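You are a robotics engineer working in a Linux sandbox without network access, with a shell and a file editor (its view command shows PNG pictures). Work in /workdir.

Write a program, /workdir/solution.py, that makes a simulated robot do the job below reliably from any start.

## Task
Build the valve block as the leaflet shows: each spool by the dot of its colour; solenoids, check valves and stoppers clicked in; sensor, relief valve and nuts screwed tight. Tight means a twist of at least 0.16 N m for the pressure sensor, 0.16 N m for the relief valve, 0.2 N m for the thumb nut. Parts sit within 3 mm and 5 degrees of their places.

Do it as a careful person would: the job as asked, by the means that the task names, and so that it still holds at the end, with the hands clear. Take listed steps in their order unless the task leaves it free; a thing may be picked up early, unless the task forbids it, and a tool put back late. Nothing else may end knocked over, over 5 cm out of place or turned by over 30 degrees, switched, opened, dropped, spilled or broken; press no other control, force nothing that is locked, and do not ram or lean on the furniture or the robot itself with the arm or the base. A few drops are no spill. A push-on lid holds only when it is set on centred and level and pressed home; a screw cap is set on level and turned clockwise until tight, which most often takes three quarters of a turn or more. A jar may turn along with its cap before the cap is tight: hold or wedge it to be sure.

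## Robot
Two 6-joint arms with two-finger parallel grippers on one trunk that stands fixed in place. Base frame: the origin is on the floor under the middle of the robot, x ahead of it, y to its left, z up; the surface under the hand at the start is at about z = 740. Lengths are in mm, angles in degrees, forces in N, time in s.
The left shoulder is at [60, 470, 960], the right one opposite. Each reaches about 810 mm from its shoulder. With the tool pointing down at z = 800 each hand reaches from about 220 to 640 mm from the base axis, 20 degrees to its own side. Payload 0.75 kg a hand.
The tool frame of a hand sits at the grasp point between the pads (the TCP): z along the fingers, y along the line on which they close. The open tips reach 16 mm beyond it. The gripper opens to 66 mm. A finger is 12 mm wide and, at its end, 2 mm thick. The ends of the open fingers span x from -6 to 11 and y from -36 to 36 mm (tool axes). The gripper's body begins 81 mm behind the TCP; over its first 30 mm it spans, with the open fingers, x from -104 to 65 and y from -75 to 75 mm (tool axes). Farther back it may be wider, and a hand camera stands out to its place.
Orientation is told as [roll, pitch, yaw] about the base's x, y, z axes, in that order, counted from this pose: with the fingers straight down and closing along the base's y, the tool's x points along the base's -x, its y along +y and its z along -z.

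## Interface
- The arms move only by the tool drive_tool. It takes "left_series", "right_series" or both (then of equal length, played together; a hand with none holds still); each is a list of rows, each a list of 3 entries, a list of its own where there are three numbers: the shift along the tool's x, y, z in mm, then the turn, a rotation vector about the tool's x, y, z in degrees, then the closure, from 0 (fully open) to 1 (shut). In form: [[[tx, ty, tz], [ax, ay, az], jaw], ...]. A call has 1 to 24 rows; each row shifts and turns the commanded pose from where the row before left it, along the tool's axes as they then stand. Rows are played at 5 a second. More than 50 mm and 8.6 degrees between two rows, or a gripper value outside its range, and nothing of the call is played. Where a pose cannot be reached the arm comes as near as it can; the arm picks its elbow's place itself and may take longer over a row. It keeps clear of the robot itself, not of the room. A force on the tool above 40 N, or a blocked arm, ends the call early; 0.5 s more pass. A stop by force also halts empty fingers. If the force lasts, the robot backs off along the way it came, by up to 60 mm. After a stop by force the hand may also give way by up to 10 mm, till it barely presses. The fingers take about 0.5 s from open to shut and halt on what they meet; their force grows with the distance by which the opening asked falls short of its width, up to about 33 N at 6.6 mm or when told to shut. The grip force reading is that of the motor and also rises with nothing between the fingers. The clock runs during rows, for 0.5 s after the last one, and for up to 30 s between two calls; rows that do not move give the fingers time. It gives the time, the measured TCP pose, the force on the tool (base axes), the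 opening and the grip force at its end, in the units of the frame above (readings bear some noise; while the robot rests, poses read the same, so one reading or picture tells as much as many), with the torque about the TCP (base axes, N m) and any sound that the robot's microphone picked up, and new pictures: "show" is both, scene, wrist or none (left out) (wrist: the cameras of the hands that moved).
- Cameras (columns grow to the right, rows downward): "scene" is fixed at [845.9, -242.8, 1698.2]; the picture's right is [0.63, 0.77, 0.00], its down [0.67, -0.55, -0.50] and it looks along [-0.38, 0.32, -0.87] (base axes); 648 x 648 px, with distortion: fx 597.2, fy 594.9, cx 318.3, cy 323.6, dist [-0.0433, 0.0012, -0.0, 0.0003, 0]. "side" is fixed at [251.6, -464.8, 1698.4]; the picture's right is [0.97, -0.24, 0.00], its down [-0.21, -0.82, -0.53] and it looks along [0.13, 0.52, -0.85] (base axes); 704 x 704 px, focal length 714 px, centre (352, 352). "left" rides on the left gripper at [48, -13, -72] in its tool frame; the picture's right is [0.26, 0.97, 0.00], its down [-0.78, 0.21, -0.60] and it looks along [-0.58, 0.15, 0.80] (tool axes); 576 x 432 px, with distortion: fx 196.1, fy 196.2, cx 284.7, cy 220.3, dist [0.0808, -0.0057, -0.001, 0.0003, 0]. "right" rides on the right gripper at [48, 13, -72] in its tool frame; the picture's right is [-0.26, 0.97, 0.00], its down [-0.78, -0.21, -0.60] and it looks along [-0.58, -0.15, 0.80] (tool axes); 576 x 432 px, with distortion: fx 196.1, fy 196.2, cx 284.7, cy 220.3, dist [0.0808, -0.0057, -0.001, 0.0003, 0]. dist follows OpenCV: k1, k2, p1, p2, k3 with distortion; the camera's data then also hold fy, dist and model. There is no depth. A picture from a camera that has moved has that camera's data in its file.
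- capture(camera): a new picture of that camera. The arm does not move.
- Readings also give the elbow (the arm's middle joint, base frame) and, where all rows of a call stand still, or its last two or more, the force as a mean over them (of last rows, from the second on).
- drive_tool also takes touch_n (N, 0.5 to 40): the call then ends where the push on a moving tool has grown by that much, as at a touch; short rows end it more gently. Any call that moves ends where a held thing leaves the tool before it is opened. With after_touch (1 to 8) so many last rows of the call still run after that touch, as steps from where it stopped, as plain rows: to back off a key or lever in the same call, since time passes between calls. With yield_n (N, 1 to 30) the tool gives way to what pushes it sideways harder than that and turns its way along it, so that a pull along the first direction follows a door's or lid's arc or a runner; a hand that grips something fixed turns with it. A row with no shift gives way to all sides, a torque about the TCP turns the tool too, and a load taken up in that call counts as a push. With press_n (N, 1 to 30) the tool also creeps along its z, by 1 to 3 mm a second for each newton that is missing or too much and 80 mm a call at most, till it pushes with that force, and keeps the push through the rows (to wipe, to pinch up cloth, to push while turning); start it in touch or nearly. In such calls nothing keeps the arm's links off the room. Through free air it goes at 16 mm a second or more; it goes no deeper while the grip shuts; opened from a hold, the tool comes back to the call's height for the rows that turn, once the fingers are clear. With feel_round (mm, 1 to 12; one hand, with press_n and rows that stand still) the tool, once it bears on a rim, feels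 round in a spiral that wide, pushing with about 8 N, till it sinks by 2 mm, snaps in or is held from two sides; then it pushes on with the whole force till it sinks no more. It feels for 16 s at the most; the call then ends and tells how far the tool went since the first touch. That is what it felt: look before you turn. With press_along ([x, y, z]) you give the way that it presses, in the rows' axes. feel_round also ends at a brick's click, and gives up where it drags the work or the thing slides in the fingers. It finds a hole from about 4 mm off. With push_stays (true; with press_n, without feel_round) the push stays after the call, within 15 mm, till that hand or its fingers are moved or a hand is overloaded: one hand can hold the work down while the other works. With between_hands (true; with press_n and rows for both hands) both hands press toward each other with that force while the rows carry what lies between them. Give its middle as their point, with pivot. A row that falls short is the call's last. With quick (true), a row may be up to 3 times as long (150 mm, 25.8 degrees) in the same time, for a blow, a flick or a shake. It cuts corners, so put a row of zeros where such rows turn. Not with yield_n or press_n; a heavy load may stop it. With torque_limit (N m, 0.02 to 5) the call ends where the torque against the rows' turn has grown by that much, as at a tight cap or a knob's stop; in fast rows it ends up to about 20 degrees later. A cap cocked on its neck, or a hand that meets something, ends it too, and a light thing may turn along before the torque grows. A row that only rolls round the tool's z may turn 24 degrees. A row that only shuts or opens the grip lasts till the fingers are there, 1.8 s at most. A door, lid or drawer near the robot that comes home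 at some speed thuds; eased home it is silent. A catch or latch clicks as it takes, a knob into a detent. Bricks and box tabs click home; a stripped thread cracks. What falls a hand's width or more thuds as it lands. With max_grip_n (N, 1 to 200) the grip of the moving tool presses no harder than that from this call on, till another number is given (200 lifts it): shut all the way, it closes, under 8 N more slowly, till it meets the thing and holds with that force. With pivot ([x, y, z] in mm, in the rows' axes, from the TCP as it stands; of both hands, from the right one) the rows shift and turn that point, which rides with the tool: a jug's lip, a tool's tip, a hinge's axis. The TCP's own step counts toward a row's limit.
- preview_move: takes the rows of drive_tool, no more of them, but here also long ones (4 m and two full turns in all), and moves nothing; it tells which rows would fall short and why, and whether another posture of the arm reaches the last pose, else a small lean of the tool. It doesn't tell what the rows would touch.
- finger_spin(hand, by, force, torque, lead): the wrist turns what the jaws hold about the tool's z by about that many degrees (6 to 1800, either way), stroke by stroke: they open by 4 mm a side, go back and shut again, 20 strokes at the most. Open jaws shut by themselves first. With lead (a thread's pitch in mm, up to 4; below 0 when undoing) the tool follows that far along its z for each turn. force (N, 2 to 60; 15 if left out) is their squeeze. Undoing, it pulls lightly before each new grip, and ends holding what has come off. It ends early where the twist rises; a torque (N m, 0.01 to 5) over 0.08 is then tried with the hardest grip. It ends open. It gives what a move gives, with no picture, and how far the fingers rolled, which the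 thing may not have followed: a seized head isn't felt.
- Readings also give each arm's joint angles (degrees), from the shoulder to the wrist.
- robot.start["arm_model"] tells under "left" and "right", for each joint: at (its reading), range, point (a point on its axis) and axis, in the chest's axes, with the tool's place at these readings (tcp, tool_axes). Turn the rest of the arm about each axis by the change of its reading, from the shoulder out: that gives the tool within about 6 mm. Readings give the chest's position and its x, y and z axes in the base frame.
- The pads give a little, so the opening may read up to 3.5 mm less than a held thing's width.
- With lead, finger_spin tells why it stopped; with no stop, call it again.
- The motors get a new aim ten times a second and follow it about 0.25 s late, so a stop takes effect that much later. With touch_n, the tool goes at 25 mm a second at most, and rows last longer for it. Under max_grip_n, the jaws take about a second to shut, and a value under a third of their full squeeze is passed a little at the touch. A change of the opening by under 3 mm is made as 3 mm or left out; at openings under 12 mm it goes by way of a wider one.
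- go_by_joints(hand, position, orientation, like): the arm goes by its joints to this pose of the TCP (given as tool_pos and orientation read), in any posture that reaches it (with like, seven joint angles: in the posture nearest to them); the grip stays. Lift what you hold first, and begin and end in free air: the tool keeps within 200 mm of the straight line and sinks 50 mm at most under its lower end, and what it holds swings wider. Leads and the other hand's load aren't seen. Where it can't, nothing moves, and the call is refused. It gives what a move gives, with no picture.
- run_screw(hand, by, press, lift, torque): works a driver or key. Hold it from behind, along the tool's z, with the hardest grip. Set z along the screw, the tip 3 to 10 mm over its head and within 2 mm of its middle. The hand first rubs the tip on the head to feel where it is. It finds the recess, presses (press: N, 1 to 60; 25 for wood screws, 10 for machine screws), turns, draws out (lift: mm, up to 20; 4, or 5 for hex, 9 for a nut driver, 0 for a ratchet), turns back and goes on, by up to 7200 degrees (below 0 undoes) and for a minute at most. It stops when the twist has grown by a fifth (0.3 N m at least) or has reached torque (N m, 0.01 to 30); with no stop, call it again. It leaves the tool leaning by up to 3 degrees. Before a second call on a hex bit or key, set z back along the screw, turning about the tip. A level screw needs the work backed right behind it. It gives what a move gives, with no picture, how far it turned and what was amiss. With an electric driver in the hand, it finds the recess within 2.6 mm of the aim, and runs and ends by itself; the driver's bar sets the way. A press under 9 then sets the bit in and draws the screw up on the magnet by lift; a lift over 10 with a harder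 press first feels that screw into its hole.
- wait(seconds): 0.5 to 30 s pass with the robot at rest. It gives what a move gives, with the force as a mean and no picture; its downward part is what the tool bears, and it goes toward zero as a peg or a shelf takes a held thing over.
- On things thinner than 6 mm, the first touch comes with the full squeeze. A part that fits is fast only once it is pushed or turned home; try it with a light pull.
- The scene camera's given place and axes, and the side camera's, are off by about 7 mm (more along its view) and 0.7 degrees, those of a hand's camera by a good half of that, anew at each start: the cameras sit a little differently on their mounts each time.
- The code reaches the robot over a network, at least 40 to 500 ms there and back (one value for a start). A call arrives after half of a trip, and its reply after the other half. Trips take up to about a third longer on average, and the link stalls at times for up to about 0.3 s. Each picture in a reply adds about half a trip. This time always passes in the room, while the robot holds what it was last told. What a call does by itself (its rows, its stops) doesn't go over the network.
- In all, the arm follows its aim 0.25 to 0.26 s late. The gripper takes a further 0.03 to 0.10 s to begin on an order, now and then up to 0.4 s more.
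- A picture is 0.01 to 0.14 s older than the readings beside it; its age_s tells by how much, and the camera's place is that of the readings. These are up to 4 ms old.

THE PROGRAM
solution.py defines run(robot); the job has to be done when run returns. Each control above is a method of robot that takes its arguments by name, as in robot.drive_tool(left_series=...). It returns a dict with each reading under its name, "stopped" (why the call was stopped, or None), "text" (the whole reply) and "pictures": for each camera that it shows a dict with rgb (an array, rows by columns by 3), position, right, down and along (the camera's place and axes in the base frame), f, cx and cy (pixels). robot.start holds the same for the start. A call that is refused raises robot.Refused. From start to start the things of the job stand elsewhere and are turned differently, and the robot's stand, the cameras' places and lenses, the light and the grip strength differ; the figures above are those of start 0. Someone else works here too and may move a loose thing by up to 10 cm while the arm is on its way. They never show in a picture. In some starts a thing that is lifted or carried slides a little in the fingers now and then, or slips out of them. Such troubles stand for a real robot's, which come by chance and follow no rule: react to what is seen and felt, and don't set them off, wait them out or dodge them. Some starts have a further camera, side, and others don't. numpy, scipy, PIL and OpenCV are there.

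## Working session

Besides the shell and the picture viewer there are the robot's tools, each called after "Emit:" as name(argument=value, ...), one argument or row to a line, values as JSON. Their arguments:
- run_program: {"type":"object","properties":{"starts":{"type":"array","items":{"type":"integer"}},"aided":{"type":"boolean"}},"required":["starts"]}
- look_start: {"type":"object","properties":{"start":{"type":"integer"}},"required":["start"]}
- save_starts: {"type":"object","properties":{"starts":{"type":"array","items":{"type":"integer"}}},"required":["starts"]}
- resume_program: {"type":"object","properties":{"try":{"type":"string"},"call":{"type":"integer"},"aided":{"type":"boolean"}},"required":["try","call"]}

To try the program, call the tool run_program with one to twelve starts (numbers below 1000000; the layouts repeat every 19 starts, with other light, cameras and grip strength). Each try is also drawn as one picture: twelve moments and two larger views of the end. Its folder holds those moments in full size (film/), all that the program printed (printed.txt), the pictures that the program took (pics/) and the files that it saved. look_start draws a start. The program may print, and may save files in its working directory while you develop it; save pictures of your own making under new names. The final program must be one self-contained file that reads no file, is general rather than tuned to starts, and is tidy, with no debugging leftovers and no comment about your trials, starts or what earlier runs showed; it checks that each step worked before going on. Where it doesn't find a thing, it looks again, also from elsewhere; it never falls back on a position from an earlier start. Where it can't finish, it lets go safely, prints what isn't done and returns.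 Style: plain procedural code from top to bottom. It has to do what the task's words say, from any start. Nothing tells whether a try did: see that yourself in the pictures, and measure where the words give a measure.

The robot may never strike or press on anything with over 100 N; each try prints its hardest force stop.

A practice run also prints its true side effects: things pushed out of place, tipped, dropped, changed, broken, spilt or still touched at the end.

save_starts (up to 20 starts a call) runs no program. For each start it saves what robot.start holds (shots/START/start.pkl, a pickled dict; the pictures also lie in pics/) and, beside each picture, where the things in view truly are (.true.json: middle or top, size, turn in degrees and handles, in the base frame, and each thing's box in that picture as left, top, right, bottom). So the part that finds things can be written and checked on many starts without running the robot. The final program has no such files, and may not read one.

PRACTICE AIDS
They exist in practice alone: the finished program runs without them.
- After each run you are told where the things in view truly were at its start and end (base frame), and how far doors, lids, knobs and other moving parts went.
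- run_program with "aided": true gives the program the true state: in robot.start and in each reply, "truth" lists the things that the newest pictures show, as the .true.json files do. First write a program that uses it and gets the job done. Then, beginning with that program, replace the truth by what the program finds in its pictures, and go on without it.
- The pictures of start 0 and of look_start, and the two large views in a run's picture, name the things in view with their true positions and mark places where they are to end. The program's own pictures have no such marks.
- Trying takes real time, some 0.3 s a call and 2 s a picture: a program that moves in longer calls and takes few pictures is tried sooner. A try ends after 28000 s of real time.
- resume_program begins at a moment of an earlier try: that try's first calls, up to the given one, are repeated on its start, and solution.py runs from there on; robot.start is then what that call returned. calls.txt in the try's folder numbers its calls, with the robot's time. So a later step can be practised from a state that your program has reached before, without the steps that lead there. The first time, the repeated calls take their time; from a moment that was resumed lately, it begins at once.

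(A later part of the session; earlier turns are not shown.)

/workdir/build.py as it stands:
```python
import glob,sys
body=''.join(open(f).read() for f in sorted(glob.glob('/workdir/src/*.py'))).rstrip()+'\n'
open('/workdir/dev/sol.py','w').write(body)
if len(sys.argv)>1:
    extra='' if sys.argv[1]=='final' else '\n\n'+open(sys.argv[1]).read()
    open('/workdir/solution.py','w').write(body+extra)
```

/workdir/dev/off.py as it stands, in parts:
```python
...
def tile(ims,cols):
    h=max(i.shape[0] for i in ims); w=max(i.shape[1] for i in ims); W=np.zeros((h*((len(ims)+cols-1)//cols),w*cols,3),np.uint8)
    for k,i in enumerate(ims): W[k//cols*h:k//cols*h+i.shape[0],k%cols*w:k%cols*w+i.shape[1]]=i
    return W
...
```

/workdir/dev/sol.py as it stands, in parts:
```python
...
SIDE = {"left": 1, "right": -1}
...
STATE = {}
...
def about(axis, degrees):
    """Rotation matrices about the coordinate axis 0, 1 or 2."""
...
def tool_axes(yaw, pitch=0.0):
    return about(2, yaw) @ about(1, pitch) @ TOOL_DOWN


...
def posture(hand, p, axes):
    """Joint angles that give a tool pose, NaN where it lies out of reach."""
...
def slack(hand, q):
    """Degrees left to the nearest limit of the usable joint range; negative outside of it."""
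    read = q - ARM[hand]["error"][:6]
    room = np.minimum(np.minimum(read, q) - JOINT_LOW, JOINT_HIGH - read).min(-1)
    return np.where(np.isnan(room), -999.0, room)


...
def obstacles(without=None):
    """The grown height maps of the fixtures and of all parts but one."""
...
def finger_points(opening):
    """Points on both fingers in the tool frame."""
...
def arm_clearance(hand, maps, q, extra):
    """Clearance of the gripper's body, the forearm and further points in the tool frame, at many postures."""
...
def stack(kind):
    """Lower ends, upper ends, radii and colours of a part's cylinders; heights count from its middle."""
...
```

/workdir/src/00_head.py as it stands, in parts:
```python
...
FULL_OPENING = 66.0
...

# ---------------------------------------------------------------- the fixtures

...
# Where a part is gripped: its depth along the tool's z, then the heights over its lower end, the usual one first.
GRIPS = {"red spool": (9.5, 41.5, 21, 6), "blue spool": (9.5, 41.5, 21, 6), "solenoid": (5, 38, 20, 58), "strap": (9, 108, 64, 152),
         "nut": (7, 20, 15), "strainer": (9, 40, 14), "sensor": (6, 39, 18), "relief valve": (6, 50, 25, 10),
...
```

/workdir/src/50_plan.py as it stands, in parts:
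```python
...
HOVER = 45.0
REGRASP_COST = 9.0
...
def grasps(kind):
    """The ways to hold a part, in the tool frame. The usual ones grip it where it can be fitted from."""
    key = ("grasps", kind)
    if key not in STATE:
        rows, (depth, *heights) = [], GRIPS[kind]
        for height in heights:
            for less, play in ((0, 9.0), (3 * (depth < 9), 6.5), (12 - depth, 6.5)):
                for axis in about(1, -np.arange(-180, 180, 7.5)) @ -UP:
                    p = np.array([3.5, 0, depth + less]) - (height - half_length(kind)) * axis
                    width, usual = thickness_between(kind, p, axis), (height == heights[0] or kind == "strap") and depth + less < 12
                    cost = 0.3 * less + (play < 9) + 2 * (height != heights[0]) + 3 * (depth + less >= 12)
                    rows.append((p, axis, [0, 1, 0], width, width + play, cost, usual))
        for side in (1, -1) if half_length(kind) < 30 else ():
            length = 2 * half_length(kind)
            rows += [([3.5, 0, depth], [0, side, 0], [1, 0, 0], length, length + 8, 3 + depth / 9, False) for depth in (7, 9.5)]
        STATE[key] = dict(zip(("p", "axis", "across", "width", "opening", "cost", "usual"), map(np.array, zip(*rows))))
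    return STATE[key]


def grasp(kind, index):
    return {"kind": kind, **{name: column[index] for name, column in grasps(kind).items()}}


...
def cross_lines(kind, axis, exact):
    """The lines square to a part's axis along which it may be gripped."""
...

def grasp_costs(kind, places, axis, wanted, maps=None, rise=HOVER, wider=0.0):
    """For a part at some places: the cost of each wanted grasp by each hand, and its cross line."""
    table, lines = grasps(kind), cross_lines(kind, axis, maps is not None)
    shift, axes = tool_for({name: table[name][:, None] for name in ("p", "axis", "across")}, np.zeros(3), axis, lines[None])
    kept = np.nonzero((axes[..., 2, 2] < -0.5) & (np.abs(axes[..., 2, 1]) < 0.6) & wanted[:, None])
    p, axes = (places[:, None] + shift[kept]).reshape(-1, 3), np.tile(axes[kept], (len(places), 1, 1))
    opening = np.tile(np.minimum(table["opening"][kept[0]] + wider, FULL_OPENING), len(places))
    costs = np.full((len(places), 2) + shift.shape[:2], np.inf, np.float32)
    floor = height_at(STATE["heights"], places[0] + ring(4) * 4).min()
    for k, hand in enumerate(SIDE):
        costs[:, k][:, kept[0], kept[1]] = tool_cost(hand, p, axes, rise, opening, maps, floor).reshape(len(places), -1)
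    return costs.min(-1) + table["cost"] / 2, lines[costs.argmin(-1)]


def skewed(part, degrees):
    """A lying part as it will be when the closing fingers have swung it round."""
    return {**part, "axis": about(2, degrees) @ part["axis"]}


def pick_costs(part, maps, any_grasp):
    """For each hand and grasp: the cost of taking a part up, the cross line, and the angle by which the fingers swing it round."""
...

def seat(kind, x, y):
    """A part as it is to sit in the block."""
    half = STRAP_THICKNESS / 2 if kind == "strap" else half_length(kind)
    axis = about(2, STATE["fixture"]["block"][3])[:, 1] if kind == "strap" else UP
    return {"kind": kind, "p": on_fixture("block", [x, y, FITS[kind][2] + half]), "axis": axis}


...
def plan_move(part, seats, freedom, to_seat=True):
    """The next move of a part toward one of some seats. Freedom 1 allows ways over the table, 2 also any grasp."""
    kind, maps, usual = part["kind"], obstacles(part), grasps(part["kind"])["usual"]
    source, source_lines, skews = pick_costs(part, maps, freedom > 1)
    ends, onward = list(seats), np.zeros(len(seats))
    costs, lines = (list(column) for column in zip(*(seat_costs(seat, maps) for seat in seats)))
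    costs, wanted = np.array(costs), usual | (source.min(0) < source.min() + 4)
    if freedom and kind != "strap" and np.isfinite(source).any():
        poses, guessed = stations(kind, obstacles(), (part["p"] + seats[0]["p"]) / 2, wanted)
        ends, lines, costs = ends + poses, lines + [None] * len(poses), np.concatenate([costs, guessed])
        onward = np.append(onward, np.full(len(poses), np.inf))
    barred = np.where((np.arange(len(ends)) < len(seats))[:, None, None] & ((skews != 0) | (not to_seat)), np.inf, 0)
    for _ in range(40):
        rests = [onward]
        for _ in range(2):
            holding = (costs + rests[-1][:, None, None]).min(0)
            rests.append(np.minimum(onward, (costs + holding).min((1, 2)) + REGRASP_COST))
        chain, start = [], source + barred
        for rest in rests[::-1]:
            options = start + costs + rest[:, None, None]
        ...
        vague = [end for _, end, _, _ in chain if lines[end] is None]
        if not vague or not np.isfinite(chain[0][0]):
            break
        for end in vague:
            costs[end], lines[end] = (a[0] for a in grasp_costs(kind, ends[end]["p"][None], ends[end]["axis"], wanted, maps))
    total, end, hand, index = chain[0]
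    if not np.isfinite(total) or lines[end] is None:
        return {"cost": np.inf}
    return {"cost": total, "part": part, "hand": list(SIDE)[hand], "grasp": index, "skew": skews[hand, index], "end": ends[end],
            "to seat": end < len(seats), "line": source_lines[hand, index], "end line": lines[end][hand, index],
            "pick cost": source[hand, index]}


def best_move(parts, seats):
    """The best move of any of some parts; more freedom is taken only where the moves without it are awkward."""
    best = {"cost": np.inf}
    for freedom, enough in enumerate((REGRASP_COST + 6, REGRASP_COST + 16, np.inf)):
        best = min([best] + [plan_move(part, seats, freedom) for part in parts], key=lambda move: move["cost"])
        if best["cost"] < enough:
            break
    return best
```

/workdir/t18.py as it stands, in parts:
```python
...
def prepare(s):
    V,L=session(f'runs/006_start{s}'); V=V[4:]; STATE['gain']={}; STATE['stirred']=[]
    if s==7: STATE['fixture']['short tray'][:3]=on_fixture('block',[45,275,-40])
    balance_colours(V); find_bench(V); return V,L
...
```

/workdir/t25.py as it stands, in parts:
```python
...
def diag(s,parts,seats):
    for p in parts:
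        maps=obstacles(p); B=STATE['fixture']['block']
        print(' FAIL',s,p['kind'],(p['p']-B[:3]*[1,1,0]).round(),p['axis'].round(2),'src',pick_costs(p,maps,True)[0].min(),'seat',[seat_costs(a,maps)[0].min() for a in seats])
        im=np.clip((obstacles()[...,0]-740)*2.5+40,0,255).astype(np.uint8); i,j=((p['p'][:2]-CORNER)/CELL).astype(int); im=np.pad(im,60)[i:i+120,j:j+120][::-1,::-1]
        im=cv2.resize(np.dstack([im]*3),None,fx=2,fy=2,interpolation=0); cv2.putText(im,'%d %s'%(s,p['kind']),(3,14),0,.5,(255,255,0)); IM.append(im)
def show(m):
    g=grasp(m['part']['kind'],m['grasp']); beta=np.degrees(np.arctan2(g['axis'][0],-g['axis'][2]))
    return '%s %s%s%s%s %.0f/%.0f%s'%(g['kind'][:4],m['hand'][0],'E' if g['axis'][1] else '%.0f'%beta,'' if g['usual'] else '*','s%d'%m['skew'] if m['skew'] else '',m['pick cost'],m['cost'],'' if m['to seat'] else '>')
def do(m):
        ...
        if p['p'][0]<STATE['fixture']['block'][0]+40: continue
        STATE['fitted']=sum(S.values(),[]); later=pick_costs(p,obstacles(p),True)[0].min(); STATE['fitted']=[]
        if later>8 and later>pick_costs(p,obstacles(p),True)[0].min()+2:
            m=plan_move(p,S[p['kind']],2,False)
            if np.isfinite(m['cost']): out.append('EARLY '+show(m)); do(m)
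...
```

```bash
cd /workdir && cut -c1-200 runs/014_start0/log.txt; tail -3 runs/013_start0/calls.txt | cut -c1-200; sed -n '262,270p' runs/014_start0/calls.txt | cut -c1-200
```

```text
[4|536] 50 1.0 -165 n [-0.73  0.16  0.66] support 16.0 model 33.8 [-0.7  0.7  5.8] [-0.25  1.04 -0.08] stopped in row 7 (left hand): the force on the tool passed its limit at 40 N (the readings are fr
[7|540] 50 1.0 -143 n [-0.64  0.43  0.64] support 15.3 model 31.4 [-2.3 -0.4  2.8] [ 0.   -0.04  0.01] stopped in row 6 (left hand): the force on the tool passed its limit at 40 N (the readings are fr
[10|544] 50 1.0 -121 n [-0.43  0.64  0.64] support 15.3 model 19.2 [ 0.  -0.7  1.8] [-0.02  0.05  0.01] stopped in row 6 (left hand): the force on the tool passed its limit at 40 N (the readings are f
[13|548] 50 1.0 -99 n [-0.16  0.75  0.64] support 15.3 model 17.1 [-0.5 -0.8  3.7] [-0.01 -0.01  0.  ] stopped in row 5 (left hand): the force on the tool passed its limit at 40 N (the readings are fr
[16|552] 50 1.0 -77 n [0.13 0.76 0.64] support 14.7 model 15.5 [-0.9 -0.3  3.4] [-0.06 -0.02 -0.04] stopped in row 5 (left hand): the force on the tool passed its limit at 40 N (the readings are from 
[19|556] 50 1.0 -55 n [0.4  0.65 0.65] support 17.5 model 14.7 [-1.7 -1.3  4.5] [-0.07  0.04 -0.03] stopped in row 4 (left hand): the force on the tool passed its limit at 40 N (the readings are from 
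[22|560] 50 1.0 -33 n [0.62 0.45 0.65] support 19.0 model 15.9 [-1.9  0.   4.1] [ 0.01 -0.01  0.02] stopped in row 5 (left hand): the force on the tool passed its limit at 40 N (the readings are from 
[25|564] 50 1.0 -11 n [0.74 0.19 0.65] support 19.5 model 16.6 [-1.2 -0.8  4. ] [-0.05  0.02 -0.03] stopped in row 5 (left hand): the force on the tool passed its limit at 40 N (the readings are from 
[28|568] 50 1.0 11 n [ 0.75 -0.11  0.65] support 19.4 model 16.8 [-3.6  0.1  4.5] [-0.04  0.05  0.01] stopped in row 4 (left hand): the force on the tool passed its limit at 40 N (the readings are fro
[31|572] 50 1.0 33 n [ 0.66 -0.38  0.65] support 19.9 model 19.0 [-1.7 -1.   3.4] [-0.03  0.07  0.  ] stopped in row 5 (left hand): the force on the tool passed its limit at 40 N (the readings are fro
[34|576] 50 1.0 55 n [ 0.48 -0.62  0.63] support 18.0 model 16.8 [-1.  -0.2  1.9] [ 0.    0.04 -0.01] stopped in row 6 (left hand): the force on the tool passed its limit at 40 N (the readings are fro
[37|581] 50 1.0 77 n [ 0.22 -0.75  0.63] support 16.4 model 17.4 [-2.1 -0.6  4.1] [ 0.05 -0.03  0.04] stopped in row 6 (left hand): the force on the tool passed its limit at 40 N (the readings are fro
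[40|585] 50 1.0 99 n [-0.08 -0.77  0.64] support 14.7 model 15.3 [-2.3  0.3  4.5] [-0.04 -0.06  0.  ] stopped in row 5 (left hand): the force on the tool passed its limit at 40 N (the readings are fro
[43|589] 50 1.0 121 n [-0.36 -0.69  0.63] support 14.4 model 20.8 [-3.  -0.6  4.4] [-0.01 -0.02  0.01] stopped in row 6 (left hand): the force on the tool passed its limit at 40 N (the readings are fr
[46|594] 50 1.0 143 n [-0.59 -0.49  0.64] support 14.9 model 26.9 [-1.5  0.8  2. ] [-0.03 -0.01  0.  ] stopped in row 6 (left hand): the force on the tool passed its limit at 40 N (the readings are fr
[49|598] 50 1.0 165 n [-0.72 -0.24  0.66] support 17.1 model 34.7 [-0.9 -0.6  5.2] [-0.38  0.81  0.1 ] stopped in row 7 (left hand): the force on the tool passed its limit at 46 N (the readings are fr
[52|606] 65 1.0 -165 n [-0.88  0.2   0.43] support 55.3 model 73.6 [-1.8 -0.2  5.4] [-0.33  1.13  0.03] stopped in row 7 (left hand): the force on the tool passed its limit at 40 N (the readings are f
[55|611] 65 1.0 -143 n [-0.73  0.53  0.42] support 46.8 model 65.3 [-3.2 -0.4  5.1] [-0.02  0.92  0.11] stopped in row 7 (left hand): the force on the tool passed its limit at 40 N (the readings are f
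[58|615] 65 1.0 -121 n [-0.51  0.76  0.4 ] support 37.3 model 49.1 [-2.7  0.4  4.9] [-0.28  0.54 -0.17] stopped in row 7 (left hand): the force on the tool passed its limit at 40 N (the readings are f
[61|620] 65 1.0 -99 n [-0.18  0.9   0.4 ] support 41.7 model 46.5 [-1.4  0.4  3.6] [-0.16  0.57 -0.1 ] stopped in row 6 (left hand): the force on the tool passed its limit at 40 N (the readings are fr
[64|624] 65 1.0 -77 n [0.17 0.9  0.41] support 41.3 model 43.8 [1.9 0.6 3.2] [-0.13  0.37  0.  ] stopped in row 6 (left hand): the force on the tool passed its limit at 40 N (the readings are from aft
[67|628] 65 1.0 -55 n [0.51 0.76 0.4 ] support 37.4 model 43.6 [ 0.3  0.7 -1.3] [0.02 0.01 0.03] stopped in row 6 (left hand): the force on the tool passed its limit at 40 N (the readings are from aft
[70|633] 65 1.0 -33 n [0.77 0.51 0.39] support 23.7 model 35.6 [-1.8 -0.5  3.5] [0.1  0.27 0.01] stopped in row 7 (left hand): the force on the tool passed its limit at 40 N (the readings are from aft
[73|638] 65 1.0 -11 n [0.89 0.21 0.4 ] support 24.7 model 39.3 [2.1 1.3 1.7] [-0.18  0.27  0.07] stopped in row 7 (left hand): the force on the tool passed its limit at 40 N (the readings are from aft
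[76|642] 65 1.0 11 n [ 0.91 -0.14  0.39] support 30.2 model 43.4 [3.  1.3 2.7] [-0.09  0.29 -0.02] stopped in row 7 (left hand): the force on the tool passed its limit at 43 N (the readings are from a
[79|647] 65 1.0 33 n [ 0.78 -0.48  0.4 ] support 23.8 model 47.3 [-19.8  -6.3  32.3] [-0.76  3.59  0.13] None [-16.  53.  94.   4. -33. -34.]
[82|651] 65 1.0 55 n [ 0.56 -0.72  0.41] support 33.9 model 41.0 [-1.8 -0.2  5.5] [-0.41  0.63 -0.09] stopped in row 6 (left hand): the force on the tool passed its limit at 40 N (the readings are fro
[85|656] 65 1.0 77 n [ 0.24 -0.88  0.41] support 39.8 model 44.0 [-1.8 -0.5  4.6] [-0.2   0.59 -0.04] stopped in row 6 (left hand): the force on the tool passed its limit at 40 N (the readings are fro
[88|660] 65 1.0 99 n [-0.1  -0.9   0.41] support 40.7 model 43.2 [-2.1 -0.3  3.6] [-0.21  0.6  -0.05] stopped in row 6 (left hand): the force on the tool passed its limit at 40 N (the readings are fro
[91|664] 65 1.0 121 n [-0.45 -0.79  0.42] support 38.5 model 47.6 [-0.5  0.4  3. ] [0.   0.57 0.01] stopped in row 6 (left hand): the force on the tool passed its limit at 40 N (the readings are from 
[94|669] 65 1.0 143 n [-0.69 -0.59  0.42] support 43.4 model 62.1 [-1.8  0.7  4. ] [-0.45  0.67 -0.2 ] stopped in row 8 (left hand): the force on the tool passed its limit at 40 N (the readings are fr
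[97|673] 65 1.0 165 n [-0.86 -0.27  0.43] support 53.8 model 72.5 [-0.9 -1.6  4.6] [-0.41  0.96  0.08] stopped in row 7 (left hand): the force on the tool passed its limit at 40 N (the readings are fr
[100|681] 65 0.0 -121 n [-0.52  0.77  0.37] support 43.9 model 52.6 [-2.3 -0.3  4.9] [-0.22  0.44 -0.04] stopped in row 8 (left hand): the force on the tool passed its limit at 40 N (the readings are 
[103|686] 65 0.0 -99 n [-0.18  0.9   0.4 ] support 42.6 model 46.9 [-2.   0.5  3.2] [-0.16  0.48 -0.03] stopped in row 6 (left hand): the force on the tool passed its limit at 40 N (the readings are f
[106|690] 65 0.0 -77 n [0.17 0.9  0.4 ] support 42.3 model 44.3 [-3.   0.1  4.5] [-0.14  0.43 -0.02] stopped in row 6 (left hand): the force on the tool passed its limit at 40 N (the readings are from
[109|694] 65 0.0 -55 n [0.49 0.76 0.43] support 40.9 model 40.4 [2.7 0.5 0.8] [ 0.   -0.09 -0.04] stopped in row 5 (left hand): the force on the tool passed its limit at 40 N (the readings are from af
[112|700] 65 0.0 55 n [ 0.57 -0.73  0.38] support 42.9 model 44.1 [-2.6  0.6  4.1] [-0.21  0.39 -0.05] stopped in row 7 (left hand): the force on the tool passed its limit at 40 N (the readings are fr
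[115|704] 65 0.0 77 n [ 0.24 -0.88  0.41] support 42.3 model 43.8 [-0.7 -0.4  4.5] [-0.11  0.36  0.04] stopped in row 5 (left hand): the force on the tool passed its limit at 40 N (the readings are fr
[118|708] 65 0.0 99 n [-0.11 -0.9   0.42] support 40.5 model 42.9 [-0.2 -0.3  2.3] [0.01 0.08 0.01] stopped in row 5 (left hand): the force on the tool passed its limit at 40 N (the readings are from 
[121|712] 65 0.0 121 n [-0.46 -0.81  0.37] support 44.2 model 53.0 [1.5 0.4 3.3] [ 0.03  0.22 -0.02] stopped in row 8 (left hand): the force on the tool passed its limit at 40 N (the readings are from
263 522.2 s drive_tool
264 523.7 s drive_tool
265 525.6 s drive_tool
262 520.8 s go_by_joints
263 521.7 s drive_tool
264 523.2 s drive_tool
265 525.0 s drive_tool
266 526.3 s drive_tool
267 530.3 s drive_tool
268 533.4 s go_by_joints
269 535.7 s drive_tool
270 537.0 s drive_tool
```

View /workdir/runs/014_start0/film.png

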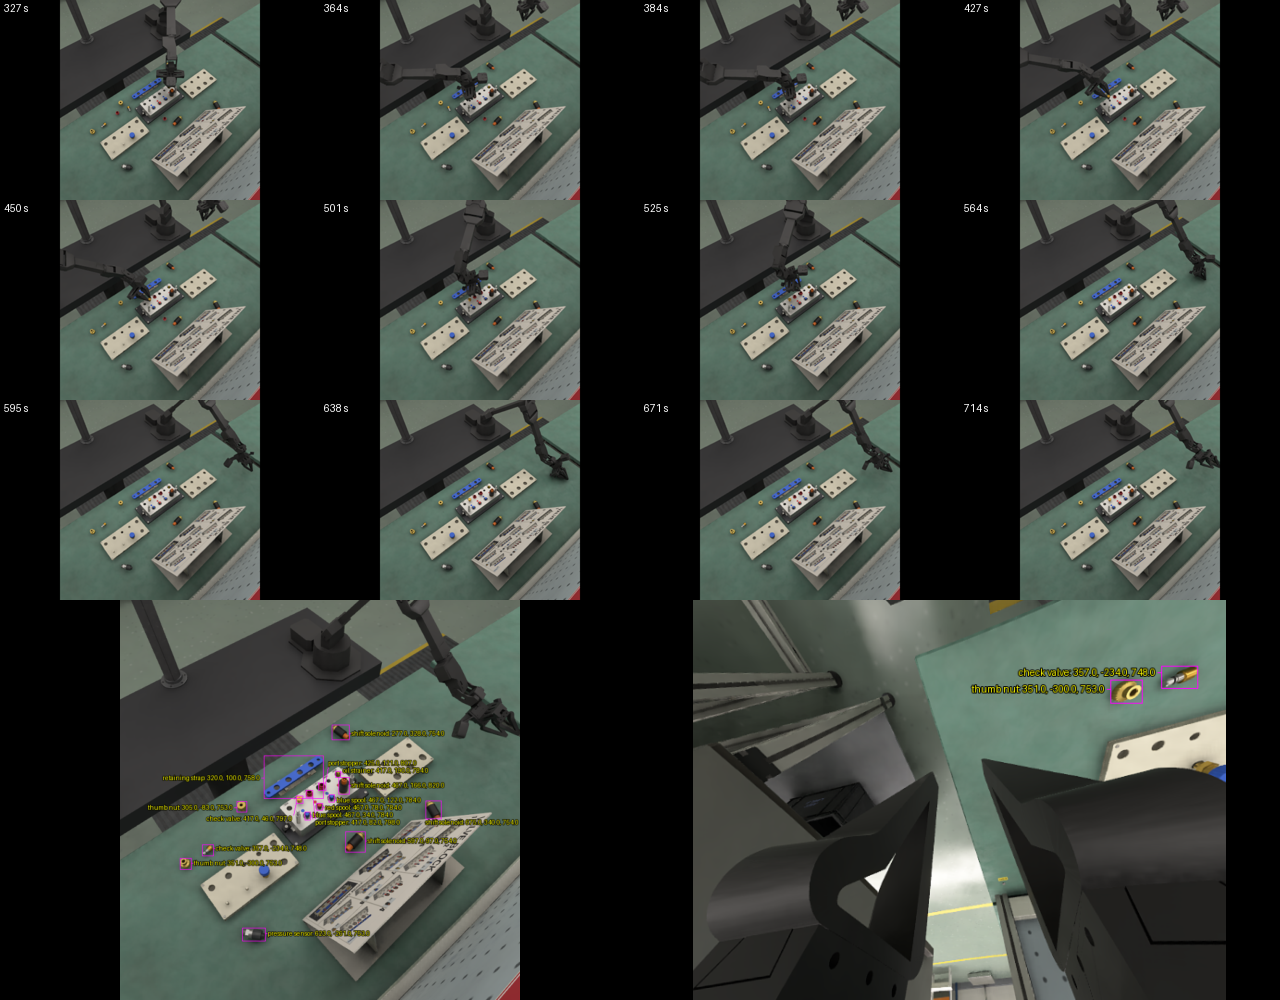

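```bash
cd /workdir && python3 - <<'E'
s=open('src/00_head.py').read()
a=s.index('BODY = '); b=s.index('# ---------------------------------------------------------------- the fixtures')
s=s[:a]+'''BODY = (((-24, -75, -111), (24, 75, -81)), ((36, -4, -111), (65, 30, -81)), ((-104, -20, -142), (-30, 20, -95)),
        ((-36, -36, -235), (36, 36, -111)))

'''+s[b:]
s=s.replace('"strap": (9, 108, 64, 152)','"strap": (9, 108, 84, 132, 46, 170)')
open('src/00_head.py','w').write(s)
s=open('src/50_plan.py').read()
s=s.replace('''[([3.5, 0, depth], [0, side, 0], [1, 0, 0], length, length + 8, 3 + depth / 9, False) for depth in (7, 9.5)]''',
'''[([x, 0, depth], [0, side, 0], [1, 0, 0], length, length + 8, 4 + abs(x - 3.5), False)
                     for depth in (7, 9.5) for x in (0, 3.5, 7)]''')
s=s.replace('''def grasp_costs(kind, places, axis, wanted, maps=None, rise=HOVER, wider=0.0):''','''def grasp_costs(kind, places, axis, wanted, maps=None, rise=HOVER, slip=(0, 0)):''')
s=s.replace('''    table, lines = grasps(kind), cross_lines(kind, axis, maps is not None)
''','''    table, axis = loosened(grasps(kind), axis, slip)
    lines, wanted = cross_lines(kind, axis, maps is not None), wanted & (table["opening"] <= FULL_OPENING)
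''')
s=s.replace('''np.tile(np.minimum(table["opening"][kept[0]] + wider, FULL_OPENING), len(places))''','''np.tile(table["opening"][kept[0]], len(places))''')
a=s.index('def skewed('); b=s.index('def seat(kind')
s=s[:a]+'''def pick_costs(part, maps, freedom):
    """For each hand and grasp: the cost of taking a part up, the cross line, and the slip as the fingers close."""
    kind, table = part["kind"], grasps(part["kind"])
    slips = [(0, 0)]
    if freedom > 2 and kind != "strap":
        slips += [(0, 7), (0, -7), (0, 14), (0, -14), (0, 21), (0, -21)]
        if abs(part["axis"][2]) < 0.3:
            slips += [(swing * a, shift * b) for swing, shift in ((15, 0), (30, 0), (43, 0), (15, 9), (30, 4)) for a in (1, -1) for b in (1, -1)]
    slips = np.array(list(dict.fromkeys(slips)))
    middle = (np.abs(((table["p"] - [3.5, 0, 9]) * table["axis"]).sum(1)) < 14) & (table["axis"][:, 1] == 0)
    costs, lines = (np.concatenate(column) for column in zip(*(
        grasp_costs(kind, part["p"][None], part["axis"], (table["usual"] | (freedom > 1)) & (middle | (slip[0] == 0)), maps, slip=slip)
        for slip in slips)))
    costs = costs + (np.abs(slips) @ [0.11, 0.25] + 2 * slips.any(1))[:, None, None]
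    best = costs.argmin(0)
    return costs.min(0) + part.get("failed", 0), np.take_along_axis(lines, best[None, ..., None], 0)[0], slips[best]


'''+s[b:]
s=s.replace('''def grasp_costs(''','''def loosened(held, axis, slip):
    """Grasps in which the closing fingers are to swing a part round by some degrees and to shift it by some mm, and its axis then."""
    swing, shift = slip
    return ({**held, "p": held["p"] + [0, shift, 0], "opening": held["opening"] + 0.7 * abs(swing) + 2 * abs(shift)},
            about(2, swing) @ axis)


def grasp_costs(''')
s=s.replace('source, source_lines, skews = pick_costs(part, maps, freedom > 1)','source, source_lines, slips = pick_costs(part, maps, freedom)')
s=s.replace('((skews != 0) | (not to_seat))','(slips.any(-1) | (not to_seat))').replace('"skew": skews[hand, index]','"slip": slips[hand, index]')
s=s.replace('Freedom 1 allows ways over the table, 2 also any grasp."""','Freedom 1 allows ways over the table, 2 any grasp, 3 slips."""')
s=s.replace('(REGRASP_COST + 6, REGRASP_COST + 16, np.inf)','(REGRASP_COST + 6, REGRASP_COST + 14, REGRASP_COST + 20, np.inf)')
open('src/50_plan.py','w').write(s)
s=open('t25.py').read()
s=s.replace("pick_costs(p,maps,True)","pick_costs(p,maps,3)").replace("pick_costs(p,obstacles(p),True)","pick_costs(p,obstacles(p),3)").replace("plan_move(p,S[p['kind']],2,False)","plan_move(p,S[p['kind']],3,False)").replace("'s%d'%m['skew'] if m['skew'] else ''","str(m['slip']) if m['slip'].any() else ''")
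open('t25.py','w').write(s)
E
python3 build.py; rm -f v/f?.png; (python3 t25.py 0 1 2 3 4 5 > o1.txt 2>&1 & python3 t25.py 6 7 8 9 10 11 > o2.txt 2>&1; wait); cat o1.txt o2.txt | cut -c1-400
```

```text
0 [449. 101.] 18s EARLY stop l-15 2/12> | sole l120 3/20> | sole l-128 7/25> | nut r-142* 3/22> | sens r-105 1/16>
 FAIL 1 solenoid [104. -18. 754.] [ 0.68 -0.74 -0.  ] src inf seat [np.float64(1.242906928062439), np.float64(1.3650344610214233)]
1 [502.  46.] 13s sole l-98 5/20> | sole l-90 6/21>
2 [442. -97.] 16s EARLY sole r-75 5/20> | sole r-112 2/20> | sens r60 14/19 | chec r-90* 6/23>
 FAIL 3 stopper [ 143. -123.  751.] [0. 0. 1.] src inf seat [np.float64(0.1418353170156479)]
3 [501. 156.] 18s EARLY stop l23*[ 0 21] 22/33> | sole l-120[  0 -14] 9/28> | sens l112 4/20> | chec r-90 12/31>
4 [ 403. -146.] 18s sole r45 15/18 | sole r-105 4/19> | chec rE* 8/26> | chec rE* 11/31>
5 [446. 199.] 24s sole l-98 0/14> | sole l-90 0/15> | sole l-98 1/18> | sens l30 13/15 | reli l-112 6/21> | chec r-112* 11/35> | stop r-30 3/13>
6 [448.  94.] 15s sole l60 6/16 | sole l-105* 8/25> | chec r-98* 4/23>
 FAIL 7 solenoid [116.  39. 754.] [ 0.67 -0.74  0.  ] src inf seat [np.float64(1.5954558849334717)]
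7 [500. -46.] 14s stop r-142* 6/29>
8 [446. 100.] 13s sole l-90 5/20> | sole l-90* 2/21> | nut r23 3/12> | chec r90 0/16>
9 [494.  51.] 15s sole l60 10/15 | sole l120 5/21> | sole l-60*[30 -4] 14/33> | reli r112* 9/28> | chec r-98* 7/26>
10 [ 451. -198.] 24s EARLY sens r-60 13/27> | sole r-98 0/14> | sole r105 5/20> | sole l-135* 5/26> | chec rE*[ 0 14] 11/31>
11 [445.  96.] 13s sole l98 0/16> | chec r53 11/20
```

```bash
cd /workdir && cat > t28.py <<'E'
from dev.off import *
from t18 import prepare
for s,rel in ((1,[104,-18]),(3,[139,-124]),(7,[116,38])):
    V,L=prepare(s); STATE['loose']=[]; STATE['fitted']=[]; B=STATE['fixture']['block']; maps=obstacles()
    g=np.stack(np.meshgrid(np.arange(-70,71,7.),np.arange(20,62,2.5),np.arange(-180,180,12.)),-1).reshape(-1,3)
    A=tool_axes(g[:,0],-g[:,1])@about(2,g[:,2]); print(s,rel)
    for off in ([0,0],[-12,12],[12,-12],[12,12],[-12,-12],[20,0]):
      out=[]
      for op in (0,66):
        best=None
        for z in range(4,50,3):
            tip=np.append(B[:2]+rel+off,740+z)
            for side in (1,-1)[:1+(op>0)]:
                P=tip-A@[3.5,side*(op/2+1),16]
                for h in SIDE:
                    q=posture(h,P,A); ok=np.nonzero(slack(h,q)>0)[0]
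                    if len(ok):
                        c=arm_clearance(h,maps,q[ok],finger_points(op))
                        if (c>=0).any(): i=ok[c.argmax()]; best=(z,h[0],g[i].tolist(),int((c>=0).sum()))
            if best: break
        out.append(best)
      print('  ',off,out)
E
python3 t28.py
```

```text
1 [104, -18]
   [0, 0] [(16, 'l', [-56.0, 35.0, -60.0], 1), (4, 'l', [-70.0, 47.5, -72.0], 1)]
   [-12, 12] [(10, 'l', [-63.0, 30.0, -60.0], 2), (4, 'l', [-63.0, 32.5, -48.0], 3)]
   [12, -12] [(25, 'l', [-56.0, 40.0, -60.0], 3), (10, 'l', [-63.0, 52.5, -72.0], 1)]
   [12, 12] [(16, 'l', [-56.0, 35.0, -60.0], 4), (4, 'l', [-70.0, 55.0, -84.0], 4)]
   [-12, -12] [(16, 'l', [-63.0, 35.0, -60.0], 1), (10, 'l', [-70.0, 42.5, -60.0], 2)]
   [20, 0] [(22, 'l', [-56.0, 42.5, -72.0], 2), (7, 'l', [-63.0, 55.0, -84.0], 1)]
3 [139, -124]
   [0, 0] [(22, 'l', [-49.0, 42.5, -72.0], 1), (4, 'l', [-56.0, 57.5, -84.0], 1)]
   [-12, 12] [(10, 'l', [-63.0, 42.5, -84.0], 1), (4, 'l', [-63.0, 50.0, -84.0], 5)]
   [12, -12] [(28, 'l', [-49.0, 52.5, -72.0], 1), (10, 'l', [-42.0, 57.5, -60.0], 1)]
   [12, 12] [(10, 'l', [-56.0, 52.5, -84.0], 1), (4, 'l', [-35.0, 47.5, 24.0], 2)]
   [-12, -12] [(25, 'r', [35.0, 55.0, 36.0], 5), (4, 'l', [-56.0, 52.5, -72.0], 1)]
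   [20, 0] [(19, 'l', [-49.0, 55.0, -84.0], 2), (7, 'l', [-42.0, 60.0, -84.0], 1)]
7 [116, 38]
   [0, 0] [(25, 'l', [-49.0, 42.5, -180.0], 2), (10, 'r', [63.0, 52.5, 72.0], 1)]
   [-12, 12] [(13, 'l', [-56.0, 37.5, 168.0], 1), (4, 'l', [-63.0, 55.0, -96.0], 1)]
   [12, -12] [(22, 'r', [56.0, 42.5, 72.0], 1), (10, 'r', [56.0, 50.0, 72.0], 2)]
   [12, 12] [(22, 'l', [-42.0, 45.0, -72.0], 1), (4, 'l', [-49.0, 57.5, -84.0], 1)]
   [-12, -12] [(19, 'r', [49.0, 32.5, 48.0], 2), (7, 'r', [56.0, 40.0, 60.0], 2)]
   [20, 0] [(28, 'l', [-49.0, 55.0, -84.0], 1), (22, 'r', [49.0, 52.5, 60.0], 3)]
```

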